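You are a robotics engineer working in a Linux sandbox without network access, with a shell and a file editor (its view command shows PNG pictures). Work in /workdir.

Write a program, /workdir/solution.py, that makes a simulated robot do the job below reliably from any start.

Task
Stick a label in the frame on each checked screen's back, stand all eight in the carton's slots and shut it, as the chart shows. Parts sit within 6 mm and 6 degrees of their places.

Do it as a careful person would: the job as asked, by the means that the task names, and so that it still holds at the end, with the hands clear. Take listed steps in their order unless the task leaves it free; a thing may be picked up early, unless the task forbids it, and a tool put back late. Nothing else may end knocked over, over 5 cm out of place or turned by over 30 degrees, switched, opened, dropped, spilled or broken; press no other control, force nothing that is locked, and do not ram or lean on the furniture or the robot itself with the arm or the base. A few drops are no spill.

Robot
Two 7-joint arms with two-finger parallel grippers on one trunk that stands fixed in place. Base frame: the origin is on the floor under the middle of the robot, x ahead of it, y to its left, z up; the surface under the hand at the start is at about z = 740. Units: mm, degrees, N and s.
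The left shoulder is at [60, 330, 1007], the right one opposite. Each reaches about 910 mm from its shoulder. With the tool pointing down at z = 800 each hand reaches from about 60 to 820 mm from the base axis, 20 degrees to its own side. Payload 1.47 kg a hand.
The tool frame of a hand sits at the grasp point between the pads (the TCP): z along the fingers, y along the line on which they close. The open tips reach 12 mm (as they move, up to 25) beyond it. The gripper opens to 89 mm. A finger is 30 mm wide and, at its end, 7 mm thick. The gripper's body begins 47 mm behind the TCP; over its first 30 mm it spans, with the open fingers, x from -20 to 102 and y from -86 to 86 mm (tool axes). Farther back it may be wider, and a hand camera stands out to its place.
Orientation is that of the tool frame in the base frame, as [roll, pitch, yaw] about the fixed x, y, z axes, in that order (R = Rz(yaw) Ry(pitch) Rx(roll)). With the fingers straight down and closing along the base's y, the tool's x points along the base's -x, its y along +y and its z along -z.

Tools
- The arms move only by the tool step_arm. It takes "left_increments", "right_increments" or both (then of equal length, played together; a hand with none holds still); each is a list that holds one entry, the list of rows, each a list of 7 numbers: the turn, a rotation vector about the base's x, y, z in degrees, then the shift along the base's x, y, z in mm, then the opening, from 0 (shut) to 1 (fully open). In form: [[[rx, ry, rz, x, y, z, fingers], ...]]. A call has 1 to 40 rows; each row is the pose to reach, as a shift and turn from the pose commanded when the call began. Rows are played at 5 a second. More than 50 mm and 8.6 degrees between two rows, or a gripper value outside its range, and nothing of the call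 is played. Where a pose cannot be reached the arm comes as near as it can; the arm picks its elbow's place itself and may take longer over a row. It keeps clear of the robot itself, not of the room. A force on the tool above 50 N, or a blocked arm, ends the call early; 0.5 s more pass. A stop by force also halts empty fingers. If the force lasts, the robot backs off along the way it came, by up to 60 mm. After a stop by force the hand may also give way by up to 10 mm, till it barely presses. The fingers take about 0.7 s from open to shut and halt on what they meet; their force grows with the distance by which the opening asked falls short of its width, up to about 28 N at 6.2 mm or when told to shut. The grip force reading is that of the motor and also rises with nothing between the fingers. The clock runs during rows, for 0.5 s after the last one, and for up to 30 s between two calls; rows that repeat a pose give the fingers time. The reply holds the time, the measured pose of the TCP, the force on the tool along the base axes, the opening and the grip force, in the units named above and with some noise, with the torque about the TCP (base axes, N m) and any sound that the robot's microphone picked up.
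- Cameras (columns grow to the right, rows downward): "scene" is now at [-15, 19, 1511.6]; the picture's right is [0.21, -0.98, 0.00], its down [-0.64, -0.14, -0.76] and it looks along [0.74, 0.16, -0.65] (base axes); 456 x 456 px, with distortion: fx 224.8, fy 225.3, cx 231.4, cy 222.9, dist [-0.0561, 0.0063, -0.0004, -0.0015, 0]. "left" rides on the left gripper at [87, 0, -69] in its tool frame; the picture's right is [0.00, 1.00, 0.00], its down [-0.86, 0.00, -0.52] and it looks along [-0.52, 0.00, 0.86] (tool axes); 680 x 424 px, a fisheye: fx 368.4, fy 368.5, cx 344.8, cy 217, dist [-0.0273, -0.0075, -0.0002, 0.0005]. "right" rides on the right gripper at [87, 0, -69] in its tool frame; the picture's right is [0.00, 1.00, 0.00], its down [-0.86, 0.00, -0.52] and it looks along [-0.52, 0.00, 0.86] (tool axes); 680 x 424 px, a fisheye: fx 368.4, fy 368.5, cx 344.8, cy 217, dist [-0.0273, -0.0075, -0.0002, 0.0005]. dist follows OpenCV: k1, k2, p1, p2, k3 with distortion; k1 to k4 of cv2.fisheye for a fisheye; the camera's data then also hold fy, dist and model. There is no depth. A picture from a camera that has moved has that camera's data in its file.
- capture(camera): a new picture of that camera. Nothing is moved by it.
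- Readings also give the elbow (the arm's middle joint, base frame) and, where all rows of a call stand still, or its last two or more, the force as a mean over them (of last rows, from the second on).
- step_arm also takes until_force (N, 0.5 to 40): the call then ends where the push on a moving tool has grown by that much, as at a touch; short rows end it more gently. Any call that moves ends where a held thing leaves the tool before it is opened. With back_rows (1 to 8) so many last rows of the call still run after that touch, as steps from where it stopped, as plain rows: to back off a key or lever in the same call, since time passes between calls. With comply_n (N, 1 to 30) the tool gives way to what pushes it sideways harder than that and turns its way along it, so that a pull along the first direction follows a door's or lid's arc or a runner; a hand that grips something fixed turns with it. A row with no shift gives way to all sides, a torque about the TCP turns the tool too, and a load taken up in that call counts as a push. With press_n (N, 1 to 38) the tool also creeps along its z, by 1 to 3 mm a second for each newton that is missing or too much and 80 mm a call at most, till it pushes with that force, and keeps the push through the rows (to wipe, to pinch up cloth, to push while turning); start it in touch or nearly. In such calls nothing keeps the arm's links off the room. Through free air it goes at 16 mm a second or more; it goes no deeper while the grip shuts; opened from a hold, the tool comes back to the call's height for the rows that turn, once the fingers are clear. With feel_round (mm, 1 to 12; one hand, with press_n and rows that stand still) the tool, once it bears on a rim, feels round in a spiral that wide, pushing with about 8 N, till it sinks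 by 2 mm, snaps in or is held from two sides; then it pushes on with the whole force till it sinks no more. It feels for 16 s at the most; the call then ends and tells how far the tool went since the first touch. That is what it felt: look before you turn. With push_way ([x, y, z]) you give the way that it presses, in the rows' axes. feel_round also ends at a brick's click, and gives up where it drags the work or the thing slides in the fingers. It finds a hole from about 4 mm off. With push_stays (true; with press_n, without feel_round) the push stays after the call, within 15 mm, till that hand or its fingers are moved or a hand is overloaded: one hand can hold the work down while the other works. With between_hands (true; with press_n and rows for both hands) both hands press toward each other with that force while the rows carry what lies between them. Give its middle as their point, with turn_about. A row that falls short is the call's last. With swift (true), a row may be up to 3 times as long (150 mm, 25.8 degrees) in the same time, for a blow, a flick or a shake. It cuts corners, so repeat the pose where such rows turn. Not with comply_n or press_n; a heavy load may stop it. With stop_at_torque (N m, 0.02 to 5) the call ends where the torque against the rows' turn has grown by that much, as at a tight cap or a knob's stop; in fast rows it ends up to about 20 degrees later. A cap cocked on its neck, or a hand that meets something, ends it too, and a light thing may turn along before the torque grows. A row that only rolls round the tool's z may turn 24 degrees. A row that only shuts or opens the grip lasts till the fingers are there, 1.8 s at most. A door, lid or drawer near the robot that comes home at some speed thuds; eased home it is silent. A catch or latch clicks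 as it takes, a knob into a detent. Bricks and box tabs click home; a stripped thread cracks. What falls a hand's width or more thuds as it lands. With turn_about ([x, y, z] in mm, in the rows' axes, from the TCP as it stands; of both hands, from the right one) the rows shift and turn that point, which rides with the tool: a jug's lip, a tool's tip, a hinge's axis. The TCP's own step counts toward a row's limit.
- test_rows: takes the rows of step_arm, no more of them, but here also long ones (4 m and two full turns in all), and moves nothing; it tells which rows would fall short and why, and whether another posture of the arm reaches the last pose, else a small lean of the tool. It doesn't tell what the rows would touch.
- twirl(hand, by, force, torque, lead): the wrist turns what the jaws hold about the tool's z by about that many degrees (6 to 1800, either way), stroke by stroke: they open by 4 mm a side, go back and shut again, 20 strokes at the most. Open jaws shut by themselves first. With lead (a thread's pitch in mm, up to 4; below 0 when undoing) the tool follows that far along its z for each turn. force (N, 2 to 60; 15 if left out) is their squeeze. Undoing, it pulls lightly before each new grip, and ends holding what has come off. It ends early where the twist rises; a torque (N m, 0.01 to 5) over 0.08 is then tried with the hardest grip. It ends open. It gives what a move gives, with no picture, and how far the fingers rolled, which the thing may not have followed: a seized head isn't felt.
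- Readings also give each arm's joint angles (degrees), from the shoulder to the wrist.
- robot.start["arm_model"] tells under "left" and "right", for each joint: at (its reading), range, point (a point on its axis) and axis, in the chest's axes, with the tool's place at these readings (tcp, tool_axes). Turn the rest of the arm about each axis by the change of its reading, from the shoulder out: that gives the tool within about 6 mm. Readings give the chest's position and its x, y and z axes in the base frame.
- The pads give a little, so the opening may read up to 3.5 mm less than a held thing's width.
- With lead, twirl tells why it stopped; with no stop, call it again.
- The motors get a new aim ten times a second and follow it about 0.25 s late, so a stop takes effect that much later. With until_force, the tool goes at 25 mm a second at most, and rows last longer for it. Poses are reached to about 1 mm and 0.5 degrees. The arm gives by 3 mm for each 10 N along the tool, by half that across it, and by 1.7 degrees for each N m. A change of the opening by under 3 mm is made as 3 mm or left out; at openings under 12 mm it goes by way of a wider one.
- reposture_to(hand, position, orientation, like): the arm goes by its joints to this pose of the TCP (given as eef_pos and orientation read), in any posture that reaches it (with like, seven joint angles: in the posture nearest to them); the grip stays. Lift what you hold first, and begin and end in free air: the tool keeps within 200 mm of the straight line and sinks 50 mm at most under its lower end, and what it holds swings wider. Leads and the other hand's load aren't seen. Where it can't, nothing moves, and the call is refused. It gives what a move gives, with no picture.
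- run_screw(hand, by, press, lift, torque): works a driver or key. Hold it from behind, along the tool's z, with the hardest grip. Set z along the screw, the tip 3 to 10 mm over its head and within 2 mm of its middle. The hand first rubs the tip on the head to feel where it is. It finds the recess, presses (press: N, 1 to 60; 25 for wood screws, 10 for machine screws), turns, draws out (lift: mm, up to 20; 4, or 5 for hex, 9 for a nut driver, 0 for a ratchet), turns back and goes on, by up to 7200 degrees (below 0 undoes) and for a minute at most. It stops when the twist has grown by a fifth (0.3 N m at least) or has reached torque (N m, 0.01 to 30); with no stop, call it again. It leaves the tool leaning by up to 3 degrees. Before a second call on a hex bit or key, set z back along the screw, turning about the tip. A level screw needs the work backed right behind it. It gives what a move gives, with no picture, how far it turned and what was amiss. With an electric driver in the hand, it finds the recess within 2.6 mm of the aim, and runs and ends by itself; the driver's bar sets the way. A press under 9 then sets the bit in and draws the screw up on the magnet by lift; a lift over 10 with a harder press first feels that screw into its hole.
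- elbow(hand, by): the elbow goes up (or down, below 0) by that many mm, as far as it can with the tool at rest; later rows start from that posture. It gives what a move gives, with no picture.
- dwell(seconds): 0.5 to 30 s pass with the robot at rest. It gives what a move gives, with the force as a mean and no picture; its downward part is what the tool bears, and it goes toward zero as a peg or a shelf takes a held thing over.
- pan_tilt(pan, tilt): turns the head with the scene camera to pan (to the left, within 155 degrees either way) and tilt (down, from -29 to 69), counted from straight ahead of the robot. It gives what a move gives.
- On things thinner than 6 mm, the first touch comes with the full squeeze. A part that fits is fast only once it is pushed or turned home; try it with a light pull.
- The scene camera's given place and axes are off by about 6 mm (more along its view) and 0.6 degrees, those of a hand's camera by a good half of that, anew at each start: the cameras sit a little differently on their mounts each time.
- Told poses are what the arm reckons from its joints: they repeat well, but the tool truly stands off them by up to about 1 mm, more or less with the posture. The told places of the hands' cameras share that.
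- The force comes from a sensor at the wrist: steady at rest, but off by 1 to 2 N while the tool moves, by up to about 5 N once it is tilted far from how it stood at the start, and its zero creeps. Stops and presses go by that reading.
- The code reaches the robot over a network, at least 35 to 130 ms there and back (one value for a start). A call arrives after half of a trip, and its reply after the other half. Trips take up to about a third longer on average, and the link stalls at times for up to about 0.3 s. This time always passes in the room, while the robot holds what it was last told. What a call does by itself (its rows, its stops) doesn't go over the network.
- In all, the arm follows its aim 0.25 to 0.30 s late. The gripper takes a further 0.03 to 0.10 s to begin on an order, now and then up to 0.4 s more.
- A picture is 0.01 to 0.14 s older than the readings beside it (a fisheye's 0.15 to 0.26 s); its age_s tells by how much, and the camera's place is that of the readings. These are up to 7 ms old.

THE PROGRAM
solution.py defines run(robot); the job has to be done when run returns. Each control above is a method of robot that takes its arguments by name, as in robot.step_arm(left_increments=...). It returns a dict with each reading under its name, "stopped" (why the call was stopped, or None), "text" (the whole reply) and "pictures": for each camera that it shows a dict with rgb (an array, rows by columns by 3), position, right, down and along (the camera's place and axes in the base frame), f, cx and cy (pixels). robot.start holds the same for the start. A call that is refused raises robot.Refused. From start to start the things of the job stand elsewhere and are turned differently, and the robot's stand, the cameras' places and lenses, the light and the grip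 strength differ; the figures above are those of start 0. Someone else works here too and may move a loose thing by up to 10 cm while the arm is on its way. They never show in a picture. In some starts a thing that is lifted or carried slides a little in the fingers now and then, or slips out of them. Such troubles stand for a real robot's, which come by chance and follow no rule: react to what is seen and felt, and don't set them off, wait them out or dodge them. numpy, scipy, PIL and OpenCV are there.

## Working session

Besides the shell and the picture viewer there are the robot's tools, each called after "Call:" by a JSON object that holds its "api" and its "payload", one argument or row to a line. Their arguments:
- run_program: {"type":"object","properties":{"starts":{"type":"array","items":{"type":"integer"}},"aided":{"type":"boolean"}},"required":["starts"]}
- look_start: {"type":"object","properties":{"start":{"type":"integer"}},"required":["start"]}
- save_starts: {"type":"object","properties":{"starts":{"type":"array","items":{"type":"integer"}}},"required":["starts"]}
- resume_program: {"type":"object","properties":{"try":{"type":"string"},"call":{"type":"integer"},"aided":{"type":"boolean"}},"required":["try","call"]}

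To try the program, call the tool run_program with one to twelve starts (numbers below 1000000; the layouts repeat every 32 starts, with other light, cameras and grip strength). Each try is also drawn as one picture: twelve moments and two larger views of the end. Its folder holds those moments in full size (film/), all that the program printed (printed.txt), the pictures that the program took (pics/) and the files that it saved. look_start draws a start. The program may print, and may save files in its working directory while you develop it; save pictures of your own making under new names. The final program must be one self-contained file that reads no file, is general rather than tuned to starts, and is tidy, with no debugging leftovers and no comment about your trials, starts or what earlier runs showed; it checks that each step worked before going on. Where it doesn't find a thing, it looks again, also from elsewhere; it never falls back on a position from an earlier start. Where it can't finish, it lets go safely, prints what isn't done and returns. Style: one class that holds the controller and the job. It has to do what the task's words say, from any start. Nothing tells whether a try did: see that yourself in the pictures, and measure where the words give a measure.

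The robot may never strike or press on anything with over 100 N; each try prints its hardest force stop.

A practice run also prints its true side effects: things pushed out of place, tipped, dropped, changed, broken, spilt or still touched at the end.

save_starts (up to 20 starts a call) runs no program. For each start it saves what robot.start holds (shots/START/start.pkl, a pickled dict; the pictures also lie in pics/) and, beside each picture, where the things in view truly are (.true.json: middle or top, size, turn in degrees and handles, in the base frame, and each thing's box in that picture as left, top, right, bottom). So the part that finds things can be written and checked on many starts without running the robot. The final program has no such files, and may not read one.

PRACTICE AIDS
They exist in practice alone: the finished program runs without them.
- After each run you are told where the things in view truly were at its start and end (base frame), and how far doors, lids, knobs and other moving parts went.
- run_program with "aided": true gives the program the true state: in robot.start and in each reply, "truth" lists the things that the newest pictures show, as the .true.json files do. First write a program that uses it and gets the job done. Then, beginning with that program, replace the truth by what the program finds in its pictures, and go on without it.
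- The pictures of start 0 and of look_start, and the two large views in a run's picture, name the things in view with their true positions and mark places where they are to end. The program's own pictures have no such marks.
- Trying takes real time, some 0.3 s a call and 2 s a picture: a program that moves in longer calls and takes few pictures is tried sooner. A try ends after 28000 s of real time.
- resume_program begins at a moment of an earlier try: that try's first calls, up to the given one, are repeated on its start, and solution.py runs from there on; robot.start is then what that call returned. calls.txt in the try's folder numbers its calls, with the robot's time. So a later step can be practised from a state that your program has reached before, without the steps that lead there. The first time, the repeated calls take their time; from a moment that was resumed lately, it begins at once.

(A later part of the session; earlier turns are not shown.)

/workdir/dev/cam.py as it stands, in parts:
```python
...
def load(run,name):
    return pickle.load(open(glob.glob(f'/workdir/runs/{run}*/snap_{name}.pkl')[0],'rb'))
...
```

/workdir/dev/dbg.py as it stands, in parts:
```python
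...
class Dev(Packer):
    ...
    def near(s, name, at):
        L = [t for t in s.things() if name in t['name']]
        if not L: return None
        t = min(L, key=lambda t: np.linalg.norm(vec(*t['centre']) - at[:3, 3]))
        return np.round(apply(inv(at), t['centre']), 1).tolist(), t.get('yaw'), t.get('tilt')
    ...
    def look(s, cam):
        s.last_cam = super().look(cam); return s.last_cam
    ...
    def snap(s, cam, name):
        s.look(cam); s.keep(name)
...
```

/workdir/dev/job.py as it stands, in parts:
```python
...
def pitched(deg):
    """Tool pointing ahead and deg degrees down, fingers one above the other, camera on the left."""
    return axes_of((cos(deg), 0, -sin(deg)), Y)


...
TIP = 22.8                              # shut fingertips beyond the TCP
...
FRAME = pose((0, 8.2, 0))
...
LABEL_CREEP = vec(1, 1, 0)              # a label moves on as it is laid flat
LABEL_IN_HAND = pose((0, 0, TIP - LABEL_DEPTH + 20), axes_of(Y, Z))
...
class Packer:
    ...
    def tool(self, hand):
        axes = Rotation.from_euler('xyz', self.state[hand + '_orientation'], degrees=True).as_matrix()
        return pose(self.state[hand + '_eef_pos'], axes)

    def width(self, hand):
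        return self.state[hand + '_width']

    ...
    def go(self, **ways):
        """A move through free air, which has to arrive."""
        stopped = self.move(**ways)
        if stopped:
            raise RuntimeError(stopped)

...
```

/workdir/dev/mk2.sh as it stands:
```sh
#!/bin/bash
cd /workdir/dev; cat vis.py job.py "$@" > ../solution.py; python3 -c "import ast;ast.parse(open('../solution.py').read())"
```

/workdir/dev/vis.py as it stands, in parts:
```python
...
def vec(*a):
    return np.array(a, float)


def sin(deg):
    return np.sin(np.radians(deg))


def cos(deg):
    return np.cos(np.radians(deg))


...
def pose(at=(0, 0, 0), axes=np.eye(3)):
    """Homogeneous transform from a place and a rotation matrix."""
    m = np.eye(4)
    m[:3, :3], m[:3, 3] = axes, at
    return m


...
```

Call:
{"api": "run_program", "payload": {
  "starts": [4,7],
  "aided": true
}}

```text
start 4: the program ran to its end; ended at 954 s after 324 calls; force stops 0; side effects: lcd is still touched; lcd label is still touched; picture: runs/053_start4/film.png
truly, at the start (base frame, mm): checked screen middle [405.0, 230.0, 783.0], turned 0.0 degrees; stock label middle [487.0, -228.0, 815.0], turned -90.0 degrees; checked screen middle [435.0, 230.0, 783.0], turned 0.0 degrees; stock label middle [487.0, -260.0, 815.0], turned -90.0 degrees; checked screen middle [465.0, 230.0, 783.0], turned 0.0 degrees; stock label middle [487.0, -292.0, 815.0], turned -90.0 degrees; checked screen middle [495.0, 230.0, 783.0], turned 0.0 degrees; stock label middle [487.0, -324.0, 815.0], turned -90.0 degrees; checked screen middle [525.0, 230.0, 783.0], turned 0.0 degrees; stock label middle [487.0, -356.0, 815.0], turned -90.0 degrees; checked screen middle [555.0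, 230.0, 783.0], turned 0.0 degrees; stock label middle [487.0, -388.0, 815.0], turned -90.0 degrees; checked screen middle [585.0, 230.0, 783.0], turned 0.0 degrees; stock label middle [487.0, -420.0, 815.0], turned -90.0 degrees; checked screen middle [615.0, 230.0, 783.0], turned 0.0 degrees; stock label middle [487.0, -452.0, 815.0], turned -90.0 degrees
truly, at the end (base frame, mm): checked screen middle [609.0, -51.0, 781.0], turned 0.0 degrees; stock label middle [487.0, -228.0, 815.0], turned -90.0 degrees; checked screen middle [595.0, -50.0, 781.0], turned 180.0 degrees; stock label middle [487.0, -260.0, 815.0], turned -90.0 degrees; checked screen middle [400.0, -28.0, 1000.0], turned -90.0 degrees; stock label middle [487.0, -292.0, 815.0], turned -90.0 degrees; checked screen middle [495.0, 230.0, 783.0], turned 0.0 degrees; stock label middle [487.0, -324.0, 815.0], turned -90.0 degrees; checked screen middle [525.0, 230.0, 783.0], turned 0.0 degrees; stock label middle [487.0, -356.0, 815.0], turned -90.0 degrees; checked screen middle [555.0, 230.0, 783.0], turned 0.0 degrees; stock label middle [425.0, -89.0, 978.0], turned -84.0 degrees; checked screen middle [585.0, 230.0, 783.0], turned 0.0 degrees; stock label middle [593.0, -50.0, 789.0], turned -90.0 degrees; checked screen middle [615.0, 230.0, 783.0], turned 0.0 degrees; stock label middle [608.0, -54.0, 790.0], turned 89.0 degrees
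Stopped: the label is not on the screen.
labels [2.5 0.2 -0.5] [0 -0.7 1.5] rounds 111
low {'MAT': 1.0, 'other': 0.9, 'RACK_ROW': 0.81, 'LABEL_ROW': 1.0, 'LABEL': 0.95, 'SCREEN_TOP': 0.72, 'SCREEN': 0.75, 'match': 0.48} t=954
Not done: 6 screens have no label; 6 screens are not in their slots; the dust flaps are not folded in; the lid is not shut.

start 7: the program ran to its end; ended at 981 s after 325 calls; force stops 0; side effects: lcd is still touched; lcd label is still touched; picture: runs/053_start7/film.png
truly, at the start (base frame, mm): checked screen middle [405.0, 380.0, 783.0], turned 0.0 degrees; stock label middle [487.0, -78.0, 815.0], turned -90.0 degrees; checked screen middle [435.0, 380.0, 783.0], turned 0.0 degrees; stock label middle [487.0, -110.0, 815.0], turned -90.0 degrees; checked screen middle [465.0, 380.0, 783.0], turned 0.0 degrees; stock label middle [487.0, -142.0, 815.0], turned -90.0 degrees; checked screen middle [495.0, 380.0, 783.0], turned 0.0 degrees; stock label middle [487.0, -174.0, 815.0], turned -90.0 degrees; checked screen middle [525.0, 380.0, 783.0], turned 0.0 degrees; stock label middle [487.0, -206.0, 815.0], turned -90.0 degrees; checked screen middle [555.0, 380.0, 783.0], turned 0.0 degrees; stock label middle [487.0, -238.0, 815.0], turned -90.0 degrees; checked screen middle [585.0, 380.0, 783.0], turned 0.0 degrees; stock label middle [487.0, -270.0, 815.0], turned -90.0 degrees; checked screen middle [615.0, 380.0, 783.0], turned 0.0 degrees; stock label middle [487.0, -302.0, 815.0], turned -90.0 degrees
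truly, at the end (base frame, mm): checked screen middle [609.0, 99.0, 781.0], turned 1.0 degrees; stock label middle [487.0, -78.0, 815.0], turned -90.0 degrees; checked screen middle [594.0, 99.0, 781.0], turned 179.0 degrees; stock label middle [487.0, -110.0, 815.0], turned -90.0 degrees; checked screen middle [400.0, -27.0, 1000.0], turned -89.0 degrees; stock label middle [487.0, -142.0, 815.0], turned -90.0 degrees; checked screen middle [495.0, 380.0, 783.0], turned 0.0 degrees; stock label middle [487.0, -174.0, 815.0], turned -90.0 degrees; checked screen middle [525.0, 380.0, 783.0], turned 0.0 degrees; stock label middle [487.0, -206.0, 815.0], turned -90.0 degrees; checked screen middle [555.0, 380.0, 783.0], turned 0.0 degrees; stock label middle [426.0, -89.0, 977.0], turned -81.0 degrees; stock label middle [592.0, 99.0, 788.0], turned 87.0 degrees; stock label middle [607.0, 99.0, 790.0], turned -97.0 degrees; slotted screen carton right dust flap middle [554.0, -3.0, 837.0], turned to 142.0 degrees (shut 0.0, open 150.0); slotted screen carton lid middle [662.0, 100.0, 881.0], turned to 123.9 degrees (shut 0.0, open 175.0)
truly, parts that move: slotted screen carton right dust flap turns from 0 (shut) to 150 (open) degrees: 142 at the start, 142 to 142 on the way, 142 at the end; slotted screen carton lid turns from 0 (shut) to 175 (open) degrees: 123.9 at the start, 123.9 to 123.9 on the way, 123.9 at the end
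Stopped: the label is not on the screen.
labels [-0.7 0.5 -0.5] [-0.2 -1.3 0.5] rounds 111
low {'MAT': 0.73, 'other': 0.78, 'RACK_ROW': 0.61, 'LABEL_ROW': 0.99, 'LABEL': 1.0, 'SCREEN_TOP': 0.65, 'SCREEN': 0.73, 'match': 0.49} t=980
Not done: 6 screens have no label; 6 screens are not in their slots; the dust flaps are not folded in; the lid is not shut.
```

```bash
cd /workdir/runs; grep -h '^[XY]' 053*/log.txt
```

```text
X d8.0 T F3.2 z4.0 w24.3 t15 far22.1 | n F-0.1 z2.2 w24.3 t0 far21.8 | T F5.2 z-0.2 w14.4 t1 far21.8 |
Y 0 t0[3 -0 y0] t0[3 1 y0] t0[3 -0 y0] t0[2 1 y0] t0[2 1 y0] t0[2 1 y0] t0[2 1 y0]
X d7.3 T F3.6 z3.9 w24.3 t17 far20.2 | n F0.3 z2.1 w24.3 t0 far21.1 | T F5.1 z-0.2 w14.4 t1 far21.1 |
Y 1 t0[0 -0 y2] t0[0 -0 y2] t0[0 -0 y2] t0[0 -1 y2] t0[0 -1 y1] t0[0 -1 y1] t0[0 -1 y1]
X d7.3 T F3.5 z4.3 w24.3 t17 far20.3 | n F0.1 z2.9 w23.6 t0 far21.3 | T F5.3 z-0.2 w14.4 t1 far21.3 |
Y 2 t1[0 1 y1] t1[0 1 y1] t1[0 1 y1] t1[0 1 y1] t1[0 1 y1] t7[-1 1 y4] rec t8[0 0 y5] t9[2 -2 y13] rec t8[2 -1 y13]
X d6.3 T F2.5 z2.9 w24.7 t9 far20.3 | n F-0.1 z2.2 w23.5 t0 far20.5 | T F5.4 z-0.8 w13.7 t2 far20.5 |
Y 0 t0[-1 1 y0] t0[-1 1 y0] t0[-1 1 y0] t0[-1 1 y1] t0[-1 0 y0] t0[-0 1 y0] t0[-0 1 y0]
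X d7.3 T F2.8 z3.7 w24.7 t13 far20.1 | n F0.2 z2.5 w23.5 t0 far20.6 | T F5.7 z-0.6 w13.7 t2 far20.6 |
Y 1 t1[-0 -1 y-1] t1[-0 -1 y0] t1[-0 -1 y0] t1[-0 -1 y-1] t1[-1 -1 y-1] t1[-1 -1 y0] t1[-1 0 y0]
X d7.1 T F3.1 z4.9 w24.5 t18 far20.0 | n F0.4 z1.9 w24.5 t0 far20.0 | T F5.6 z-0.4 w14.4 t2 far20.0 |
Y 2 t1[-0 0 y0] t1[-1 0 y0] t1[-1 -1 y0] t1[0 -1 y0] t1[0 -0 y0] t7[-1 -0 y4] rec t7[-1 -1 y2] t7[2 -2 y10] rec t6[1 -2 y10]
```

```bash
cd /workdir/runs/039_start7; grep -E ' (4[0-9])\.[0-9] s' calls.txt | tr '\n' ';'; grep -E 'SCREEN \[|match' log.txt | head -3; cd /workdir/dev; cat > x11.py <<'EOF'
class Exp(Dev):
    def work(self):
        import glob
        scr = pickle.load(open(sorted(glob.glob('/workdir/runs/039_start7/f*_SCREEN.pkl'))[0], 'rb'))['pose']
        place = scr @ FRAME @ pose(-LABEL_CREEP); depth = 7.3
        self.opening['left'] = 0; self.opening['right'] = 0
        def at(pitch, gap, slope, z=0):
            axes = pitched(pitch)
            near_end = vec(20 - 40 * cos(slope), 0, 40 * sin(slope) + z)
            return place @ pose(near_end + (depth - TIP - 0.4) * axes[:, 2] + gap / 2 * axes[:, 1], axes), gap
        def st(tag):
            self.snap('right', tag); self.snap('left', tag + 'L'); c, yaw, t = self.near('label', place)
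            print(f'{tag} w{self.width("right")} t{t} c{c} near {c[0] - 20 * cos(t):.1f},{c[2] + 20 * sin(t):.1f} far {c[0] + 20 * cos(t):.1f},{c[2] - 20 * sin(t):.1f}')
        st('shut')
        self.go(right=[24], rest=1); st('open')
        slope = 22
        for w in (at(45, 24, 38), at(45, 24, 31), at(60, 24, slope + 3), at(75, 24, slope), at(90, 24, slope)):
            self.go(right=[w], mm=3, deg=5, rest=1); st('way')
def run(robot):
    Exp(robot).work()
EOF
./mk2.sh dbg.py x11.py
```

```text
26 41.8 s step_arm;27 43.5 s step_arm;28 44.7 s step_arm;29 47.0 s step_arm;30 48.9 s step_arm;  fit 10 SCREEN [429 -67 929.6 0.2 -0.2 -0.6] share 0.83
  match 11 [-0.5 -1 0 0 0 -1] score 0.93
  fit 12 SCREEN [429.3 -67.6 929.2 0.5 -0.1 -0.1] share 0.75
```

Call:
{"api": "resume_program", "payload": {
  "try": "039_start7",
  "call": 28,
  "aided": true
}}

```text
start 7: the program ran to its end; ended at 55 s after 20 calls; force stops 0; side effects: lcd is still touched; picture: runs/054_start7/film.png
truly, at the start (base frame, mm): checked screen middle [405.0, 380.0, 783.0], turned 0.0 degrees; stock label middle [487.0, -78.0, 815.0], turned -90.0 degrees; checked screen middle [435.0, 380.0, 783.0], turned 0.0 degrees; stock label middle [487.0, -110.0, 815.0], turned -90.0 degrees; checked screen middle [465.0, 380.0, 783.0], turned 0.0 degrees; stock label middle [487.0, -142.0, 815.0], turned -90.0 degrees; checked screen middle [495.0, 380.0, 783.0], turned 0.0 degrees; stock label middle [487.0, -174.0, 815.0], turned -90.0 degrees; checked screen middle [525.0, 380.0, 783.0], turned 0.0 degrees; stock label middle [487.0, -206.0, 815.0], turned -90.0 degrees; checked screen middle [555.0, 380.0, 783.0], turned 0.0 degrees; stock label middle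 [487.0, -238.0, 815.0], turned -90.0 degrees; checked screen middle [585.0, 380.0, 783.0], turned 0.0 degrees; stock label middle [487.0, -270.0, 815.0], turned -90.0 degrees; checked screen middle [615.0, 380.0, 783.0], turned 0.0 degrees; stock label middle [487.0, -302.0, 815.0], turned -90.0 degrees
truly, at the end (base frame, mm): checked screen middle [430.0, -67.0, 927.0], turned -90.0 degrees; stock label middle [487.0, -78.0, 815.0], turned -90.0 degrees; checked screen middle [435.0, 380.0, 783.0], turned 0.0 degrees; stock label middle [487.0, -110.0, 815.0], turned -90.0 degrees; checked screen middle [465.0, 380.0, 783.0], turned 0.0 degrees; stock label middle [487.0, -142.0, 815.0], turned -90.0 degrees; checked screen middle [495.0, 380.0, 783.0], turned 0.0 degrees; stock label middle [487.0, -174.0, 815.0], turned -90.0 degrees; checked screen middle [525.0, 380.0, 783.0], turned 0.0 degrees; stock label middle [487.0, -206.0, 815.0], turned -90.0 degrees; checked screen middle [555.0, 380.0, 783.0], turned 0.0 degrees; stock label middle [487.0, -238.0, 815.0], turned -90.0 degrees; stock label middle [487.0, -270.0, 815.0], turned -90.0 degrees; stock label middle [441.0, -72.0, 929.0], turned -127.0 degrees; slotted screen carton right dust flap middle [554.0, -3.0, 837.0], turned to 142.0 degrees (shut 0.0, open 150.0); slotted screen carton lid middle [650.0, 100.0, 887.0], turned to 112.0 degrees (shut 0.0, open 175.0)
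truly, parts that move: slotted screen carton right dust flap turns from 0 (shut) to 150 (open) degrees: 142 at the start, 142 to 142 on the way, 142 at the end; slotted screen carton lid turns from 0 (shut) to 175 (open) degrees: 112 at the start, 112 to 112 on the way, 112 at the end
shut w24.0 t0 c[13.0, -12.1, -0.6] near -7.0,-0.6 far 33.0,-0.6
open w24.0 t0 c[13.0, -12.1, -0.6] near -7.0,-0.6 far 33.0,-0.6
way w24.0 t0 c[13.0, -12.1, -0.6] near -7.0,-0.6 far 33.0,-0.6
way w24.0 t0 c[13.0, -12.1, -0.6] near -7.0,-0.6 far 33.0,-0.6
way w24.0 t0 c[13.0, -12.1, -0.6] near -7.0,-0.6 far 33.0,-0.6
way w24.0 t0 c[13.0, -12.1, -0.6] near -7.0,-0.6 far 33.0,-0.6
way w24.0 t0 c[13.0, -12.1, -0.6] near -7.0,-0.6 far 33.0,-0.6
```

```bash
cd /workdir/dev; python3 - <<'EOF'
s=open('x11.py').read()
a=s.index("        st('shut')"); b=s.index("def run")
s=s[:a]+'''        st('shut')
        for g in (4, 8, 12, 18, 24):
            self.go(right=[g], rest=1); st(f'open{g}')
'''+s[b:]
s=s.replace("c{c} near","c{c} yaw{yaw} near")
open('x11.py','w').write(s)
EOF
./mk2.sh dbg.py x11.py
```

```text
(no output)
```

Call:
{"api": "resume_program", "payload": {
  "try": "039_start7",
  "call": 27,
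  "aided": true
}}

```text
start 7: the program ran to its end; ended at 51 s after 17 calls; force stops 0; side effects: lcd is still touched; lcd label is still touched; picture: runs/055_start7/film.png
truly, at the start (base frame, mm): checked screen middle [405.0, 380.0, 783.0], turned 0.0 degrees; stock label middle [487.0, -78.0, 815.0], turned -90.0 degrees; checked screen middle [435.0, 380.0, 783.0], turned 0.0 degrees; stock label middle [487.0, -110.0, 815.0], turned -90.0 degrees; checked screen middle [465.0, 380.0, 783.0], turned 0.0 degrees; stock label middle [487.0, -142.0, 815.0], turned -90.0 degrees; checked screen middle [495.0, 380.0, 783.0], turned 0.0 degrees; stock label middle [487.0, -174.0, 815.0], turned -90.0 degrees; checked screen middle [525.0, 380.0, 783.0], turned 0.0 degrees; stock label middle [487.0, -206.0, 815.0], turned -90.0 degrees; checked screen middle [555.0, 380.0, 783.0], turned 0.0 degrees; stock label middle [487.0, -238.0, 815.0], turned -90.0 degrees; checked screen middle [585.0, 380.0, 783.0], turned 0.0 degrees; stock label middle [487.0, -270.0, 815.0], turned -90.0 degrees; checked screen middle [615.0, 380.0, 783.0], turned 0.0 degrees; stock label middle [487.0, -302.0, 815.0], turned -90.0 degrees
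truly, at the end (base frame, mm): checked screen middle [430.0, -67.0, 927.0], turned -90.0 degrees; stock label middle [487.0, -78.0, 815.0], turned -90.0 degrees; checked screen middle [435.0, 380.0, 783.0], turned 0.0 degrees; stock label middle [487.0, -110.0, 815.0], turned -90.0 degrees; checked screen middle [465.0, 380.0, 783.0], turned 0.0 degrees; stock label middle [487.0, -142.0, 815.0], turned -90.0 degrees; checked screen middle [495.0, 380.0, 783.0], turned 0.0 degrees; stock label middle [487.0, -174.0, 815.0], turned -90.0 degrees; checked screen middle [525.0, 380.0, 783.0], turned 0.0 degrees; stock label middle [487.0, -206.0, 815.0], turned -90.0 degrees; checked screen middle [555.0, 380.0, 783.0], turned 0.0 degrees; stock label middle [487.0, -238.0, 815.0], turned -90.0 degrees; stock label middle [487.0, -270.0, 815.0], turned -90.0 degrees; stock label middle [443.0, -63.0, 954.0], turned -106.0 degrees; slotted screen carton right dust flap middle [554.0, -3.0, 837.0], turned to 142.0 degrees (shut 0.0, open 150.0); slotted screen carton lid middle [650.0, 100.0, 887.0], turned to 112.0 degrees (shut 0.0, open 175.0)
truly, parts that move: slotted screen carton right dust flap turns from 0 (shut) to 150 (open) degrees: 142 at the start, 142 to 142 on the way, 142 at the end; slotted screen carton lid turns from 0 (shut) to 175 (open) degrees: 112 at the start, 112 to 112 on the way, 112 at the end
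shut w0.5 t45 c[4.9, -0.1, 14.4] yaw-91.0 near -9.2,28.5 far 19.0,0.3
open4 w0.5 t45 c[5.9, 0.9, 14.4] yaw-91.0 near -8.2,28.5 far 20.0,0.3
open8 w7.7 t6 c[11.0, -3.0, 24.4] yaw-102.0 near -8.9,26.5 far 30.9,22.3
open12 w11.5 t34 c[11.0, -3.0, 20.4] yaw-106.0 near -5.6,31.6 far 27.6,9.2
open18 w17.5 t32 c[13.0, -3.0, 22.4] yaw-106.0 near -4.0,33.0 far 30.0,11.8
open24 w23.5 t32 c[15.0, -3.0, 24.4] yaw-106.0 near -2.0,35.0 far 32.0,13.8
```

```bash
cd /workdir/dev; python3 - <<'EOF'
s=open('x11.py').read()
s=s.replace("(4, 8, 12, 18, 24)","(8, 16, 24)")
open('x11.py','w').write(s)
EOF
./mk2.sh dbg.py x11.py; sed -n 8,22p ../runs/039_start7/log.txt | cut -c1-170; head -26 ../runs/039_start7/calls.txt | tr '\n' ';'
```

```text
  fit 6 MAT [410.7 98.5 740 0 0 -0.3] share 1.00
  fit 7 LABEL_ROW [485.7 -190.9 815.5 0 0 -0.2] share 0.99
t=5.6  left [392.0, 317.4, 1023.0] err [0.1 -0.4 0 -0.1 0 -0.1] F [0.04 0.04 0.06] w 16.1 q [31, -32, -23, 134, -12, 76, -166]
t=5.6  right [370.3, -130.1, 1055.8] err [0 -1 -0.3 0 0 -0.2] F [0.04 0.07 0.15] w 23.5 q [80, -29, -38, 123, -17, 81, -131]
STATE cycle0 t=5.6
t=8.6 pick_label/pick_label repost right err [0.1 0.1 0.2 -0.1 0.1 0.2] [66, -68, -64, 162, -101, 52, -21]
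t=10.0 pick_label/pick_label right [451.7, -302.2, 875.8] err [0.6 -0.2 -0.6 -0.1 0.1 0] F [-0.58  1.36 -1.58] w 23.5 q [68, -66, -78, 166, -120, 50, -12]
  fit 8 LABEL [487.4 -302.8 815.5 0 0 -0.4] share 0.98
t=12.2 pick_label/pick_label right [453.5, -302.7, 833.9] err [-0.1 -0.6 -0.7 -0.1 0.2 -0.1] F [-0.9  1.5 -0.9] w 23.5 q [73, -65, -89, 165, -132, 50, -6]
t=14.9 pick_label/pick_label right [467.8, -302.3, 854.8] err [0.3 -0.2 0.2 0.2 -0.2 -0.1] F [-0.7  1.3 -1.1] w 23.5 q [74, -65, -85, 162, -126, 51, -8]
t=16.4 pick_label/pick_label right [467.9, -302.3, 854.8] err [0.3 -0.1 0.3 0.2 -0.2 -0.1] F [-0.69  1.21 -1.14] w 0.5 q [74, -65, -85, 162, -126, 51, -8]
t=18.5 pick_label/pick_label right [468.0, -302.2, 945.9] err [0.4 0.7 0.1 0.2 -0.2 -0.1] F [-0.6  1.2 -0.8] w 0.5 q [67, -68, -64, 161, -101, 53, -21]
t=20.7 pick_screen repost left err [-0.2 -0.8 -0.3 -0.3 0 -0.1] [-5, -12, -2, 124, 0, 68, -96]
t=22.8 pick_screen left [335.9, 369.2, 882.5] err [-0.1 0.9 0.5 0.3 -0.1 0.1] F [-0.01  0.01 -0.18] w 16.1 q [-5, -33, -3, 161, -2, 51, -97]
  fit 9 SCREEN_TOP [402.8 377.7 783 69.3 -69.9 -69.3] share 0.63
1 0.1 s capture;2 2.1 s step_arm;3 2.2 s capture;4 3.8 s step_arm;5 4.0 s capture;6 5.6 s step_arm;7 8.6 s reposture_to;8 10.0 s step_arm;9 10.1 s capture;10 12.2 s step_arm;11 14.9 s step_arm;12 16.4 s step_arm;13 18.5 s step_arm;14 20.7 s reposture_to;15 22.8 s step_arm;16 22.9 s capture;17 24.6 s step_arm;18 26.5 s step_arm;19 27.7 s step_arm;20 29.8 s step_arm;21 31.7 s reposture_to;22 36.5 s step_arm;23 38.8 s step_arm;24 39.0 s capture;25 39.4 s capture;26 41.8 s step_arm;
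```

Call:
{"api": "resume_program", "payload": {
  "try": "039_start7",
  "call": 26,
  "aided": true
}}

```text
start 7: the program ran to its end; ended at 47 s after 11 calls; force stops 0; side effects: lcd is still touched; picture: runs/056_start7/film.png
truly, at the start (base frame, mm): checked screen middle [405.0, 380.0, 783.0], turned 0.0 degrees; stock label middle [487.0, -78.0, 815.0], turned -90.0 degrees; checked screen middle [435.0, 380.0, 783.0], turned 0.0 degrees; stock label middle [487.0, -110.0, 815.0], turned -90.0 degrees; checked screen middle [465.0, 380.0, 783.0], turned 0.0 degrees; stock label middle [487.0, -142.0, 815.0], turned -90.0 degrees; checked screen middle [495.0, 380.0, 783.0], turned 0.0 degrees; stock label middle [487.0, -174.0, 815.0], turned -90.0 degrees; checked screen middle [525.0, 380.0, 783.0], turned 0.0 degrees; stock label middle [487.0, -206.0, 815.0], turned -90.0 degrees; checked screen middle [555.0, 380.0, 783.0], turned 0.0 degrees; stock label middle [487.0, -238.0, 815.0], turned -90.0 degrees; checked screen middle [585.0, 380.0, 783.0], turned 0.0 degrees; stock label middle [487.0, -270.0, 815.0], turned -90.0 degrees; checked screen middle [615.0, 380.0, 783.0], turned 0.0 degrees; stock label middle [487.0, -302.0, 815.0], turned -90.0 degrees
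truly, at the end (base frame, mm): checked screen middle [430.0, -67.0, 927.0], turned -90.0 degrees; stock label middle [487.0, -78.0, 815.0], turned -90.0 degrees; checked screen middle [435.0, 380.0, 783.0], turned 0.0 degrees; stock label middle [487.0, -110.0, 815.0], turned -90.0 degrees; checked screen middle [465.0, 380.0, 783.0], turned 0.0 degrees; stock label middle [487.0, -142.0, 815.0], turned -90.0 degrees; checked screen middle [495.0, 380.0, 783.0], turned 0.0 degrees; stock label middle [487.0, -174.0, 815.0], turned -90.0 degrees; checked screen middle [525.0, 380.0, 783.0], turned 0.0 degrees; stock label middle [487.0, -206.0, 815.0], turned -90.0 degrees; checked screen middle [555.0, 380.0, 783.0], turned 0.0 degrees; stock label middle [487.0, -238.0, 815.0], turned -90.0 degrees; stock label middle [487.0, -270.0, 815.0], turned -90.0 degrees; stock label middle [439.0, -69.0, 929.0], turned -125.0 degrees; slotted screen carton right dust flap middle [554.0, -3.0, 837.0], turned to 142.0 degrees (shut 0.0, open 150.0); slotted screen carton lid middle [650.0, 100.0, 887.0], turned to 112.0 degrees (shut 0.0, open 175.0)
truly, parts that move: slotted screen carton right dust flap turns from 0 (shut) to 150 (open) degrees: 142 at the start, 142 to 142 on the way, 142 at the end; slotted screen carton lid turns from 0 (shut) to 175 (open) degrees: 112 at the start, 112 to 112 on the way, 112 at the end
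shut w0.5 t45 c[5.0, 0.9, 27.4] yaw-91.0 near -9.1,41.5 far 19.1,13.3
open8 w7.7 t5 c[11.0, -2.0, 36.4] yaw-102.0 near -8.9,38.1 far 30.9,34.7
open16 w15.6 t0 c[11.0, -9.1, -0.6] yaw-125.0 near -9.0,-0.6 far 31.0,-0.6
open24 w23.5 t0 c[11.0, -9.1, -0.6] yaw-125.0 near -9.0,-0.6 far 31.0,-0.6
```

```bash
cd /workdir/dev; cat > x11.py <<'EOF'
class Exp(Dev):
    def work(self):
        self.opening['left'] = 16; self.opening['right'] = 0
        def st():
            self.look('right'); hand = self.tool('right') @ LABEL_IN_HAND
            c, yaw, t = self.near('label', hand)
            return f'w{self.width("right")} t{t} {c} y{yaw + 90:.0f};'
        print(st())
        for g in (5, 6, 7, 7, 8, 8, 8):
            self.go(right=[g], rest=2); a = st()
            self.go(right=[0], rest=2); print(g, a, st())
def run(robot):
    Exp(robot).work()
EOF
./mk2.sh dbg.py x11.py
```

```text
(no output)
```

Call:
{"api": "resume_program", "payload": {
  "try": "039_start7",
  "call": 13,
  "aided": true
}}

```text
start 7: the program ran to its end; ended at 41 s after 29 calls; force stops 0; side effects: lcd label is still touched; picture: runs/057_start7/film.png
truly, at the start (base frame, mm): checked screen middle [405.0, 380.0, 783.0], turned 0.0 degrees; stock label middle [487.0, -78.0, 815.0], turned -90.0 degrees; checked screen middle [435.0, 380.0, 783.0], turned 0.0 degrees; stock label middle [487.0, -110.0, 815.0], turned -90.0 degrees; checked screen middle [465.0, 380.0, 783.0], turned 0.0 degrees; stock label middle [487.0, -142.0, 815.0], turned -90.0 degrees; checked screen middle [495.0, 380.0, 783.0], turned 0.0 degrees; stock label middle [487.0, -174.0, 815.0], turned -90.0 degrees; checked screen middle [525.0, 380.0, 783.0], turned 0.0 degrees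; stock label middle [487.0, -206.0, 815.0], turned -90.0 degrees; checked screen middle [555.0, 380.0, 783.0], turned 0.0 degrees; stock label middle [487.0, -238.0, 815.0], turned -90.0 degrees; checked screen middle [585.0, 380.0, 783.0], turned 0.0 degrees; stock label middle [487.0, -270.0, 815.0], turned -90.0 degrees; checked screen middle [615.0, 380.0, 783.0], turned 0.0 degrees; stock label middle [487.0, -302.0, 815.0], turned -90.0 degrees
truly, at the end (base frame, mm): checked screen middle [405.0, 380.0, 783.0], turned 0.0 degrees; stock label middle [487.0, -78.0, 815.0], turned -90.0 degrees; checked screen middle [435.0, 380.0, 783.0], turned 0.0 degrees; stock label middle [487.0, -110.0, 815.0], turned -90.0 degrees; checked screen middle [465.0, 380.0, 783.0], turned 0.0 degrees; stock label middle [487.0, -142.0, 815.0], turned -90.0 degrees; checked screen middle [495.0, 380.0, 783.0], turned 0.0 degrees; stock label middle [487.0, -174.0, 815.0], turned -90.0 degrees; checked screen middle [525.0, 380.0, 783.0], turned 0.0 degrees; stock label middle [487.0, -206.0, 815.0], turned -90.0 degrees; checked screen middle [555.0, 380.0, 783.0], turned 0.0 degrees; stock label middle [487.0, -238.0, 815.0], turned -90.0 degrees; checked screen middle [585.0, 380.0, 783.0], turned 0.0 degrees; stock label middle [487.0, -270.0, 815.0], turned -90.0 degrees; checked screen middle [615.0, 380.0, 783.0], turned 0.0 degrees; stock label middle [494.0, -308.0, 920.0], turned -101.0 degrees
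w0.5 t45 [-1.4, -0.2, -0.5] y-1;
5 w0.5 t45 [-1.6, -0.2, -0.4] y-1; w0.5 t45 [-1.6, -0.2, -0.4] y-1;
6 w5.5 t45 [-0.9, -1.2, -2.6] y-3; w0.5 t45 [-0.9, -1.2, 0.3] y-4;
7 w7.9 t45 [-0.2, -1.2, -3.3] y-5; w0.5 t45 [-0.2, -2.2, -0.4] y-6;
7 w7.9 t45 [0.5, -2.2, -4.0] y-7; w0.5 t45 [-0.2, -3.2, -0.4] y-7;
8 w7.9 t45 [0.5, -3.2, -4.0] y-9; w0.5 t45 [0.5, -4.1, 0.3] y-10;
8 w7.9 t45 [0.5, -4.2, -4.0] y-10; w0.5 t45 [0.5, -4.2, 0.3] y-11;
8 w7.9 t45 [1.2, -4.2, -3.3] y-11; w0.5 t45 [0.5, -5.1, 0.3] y-11;
```

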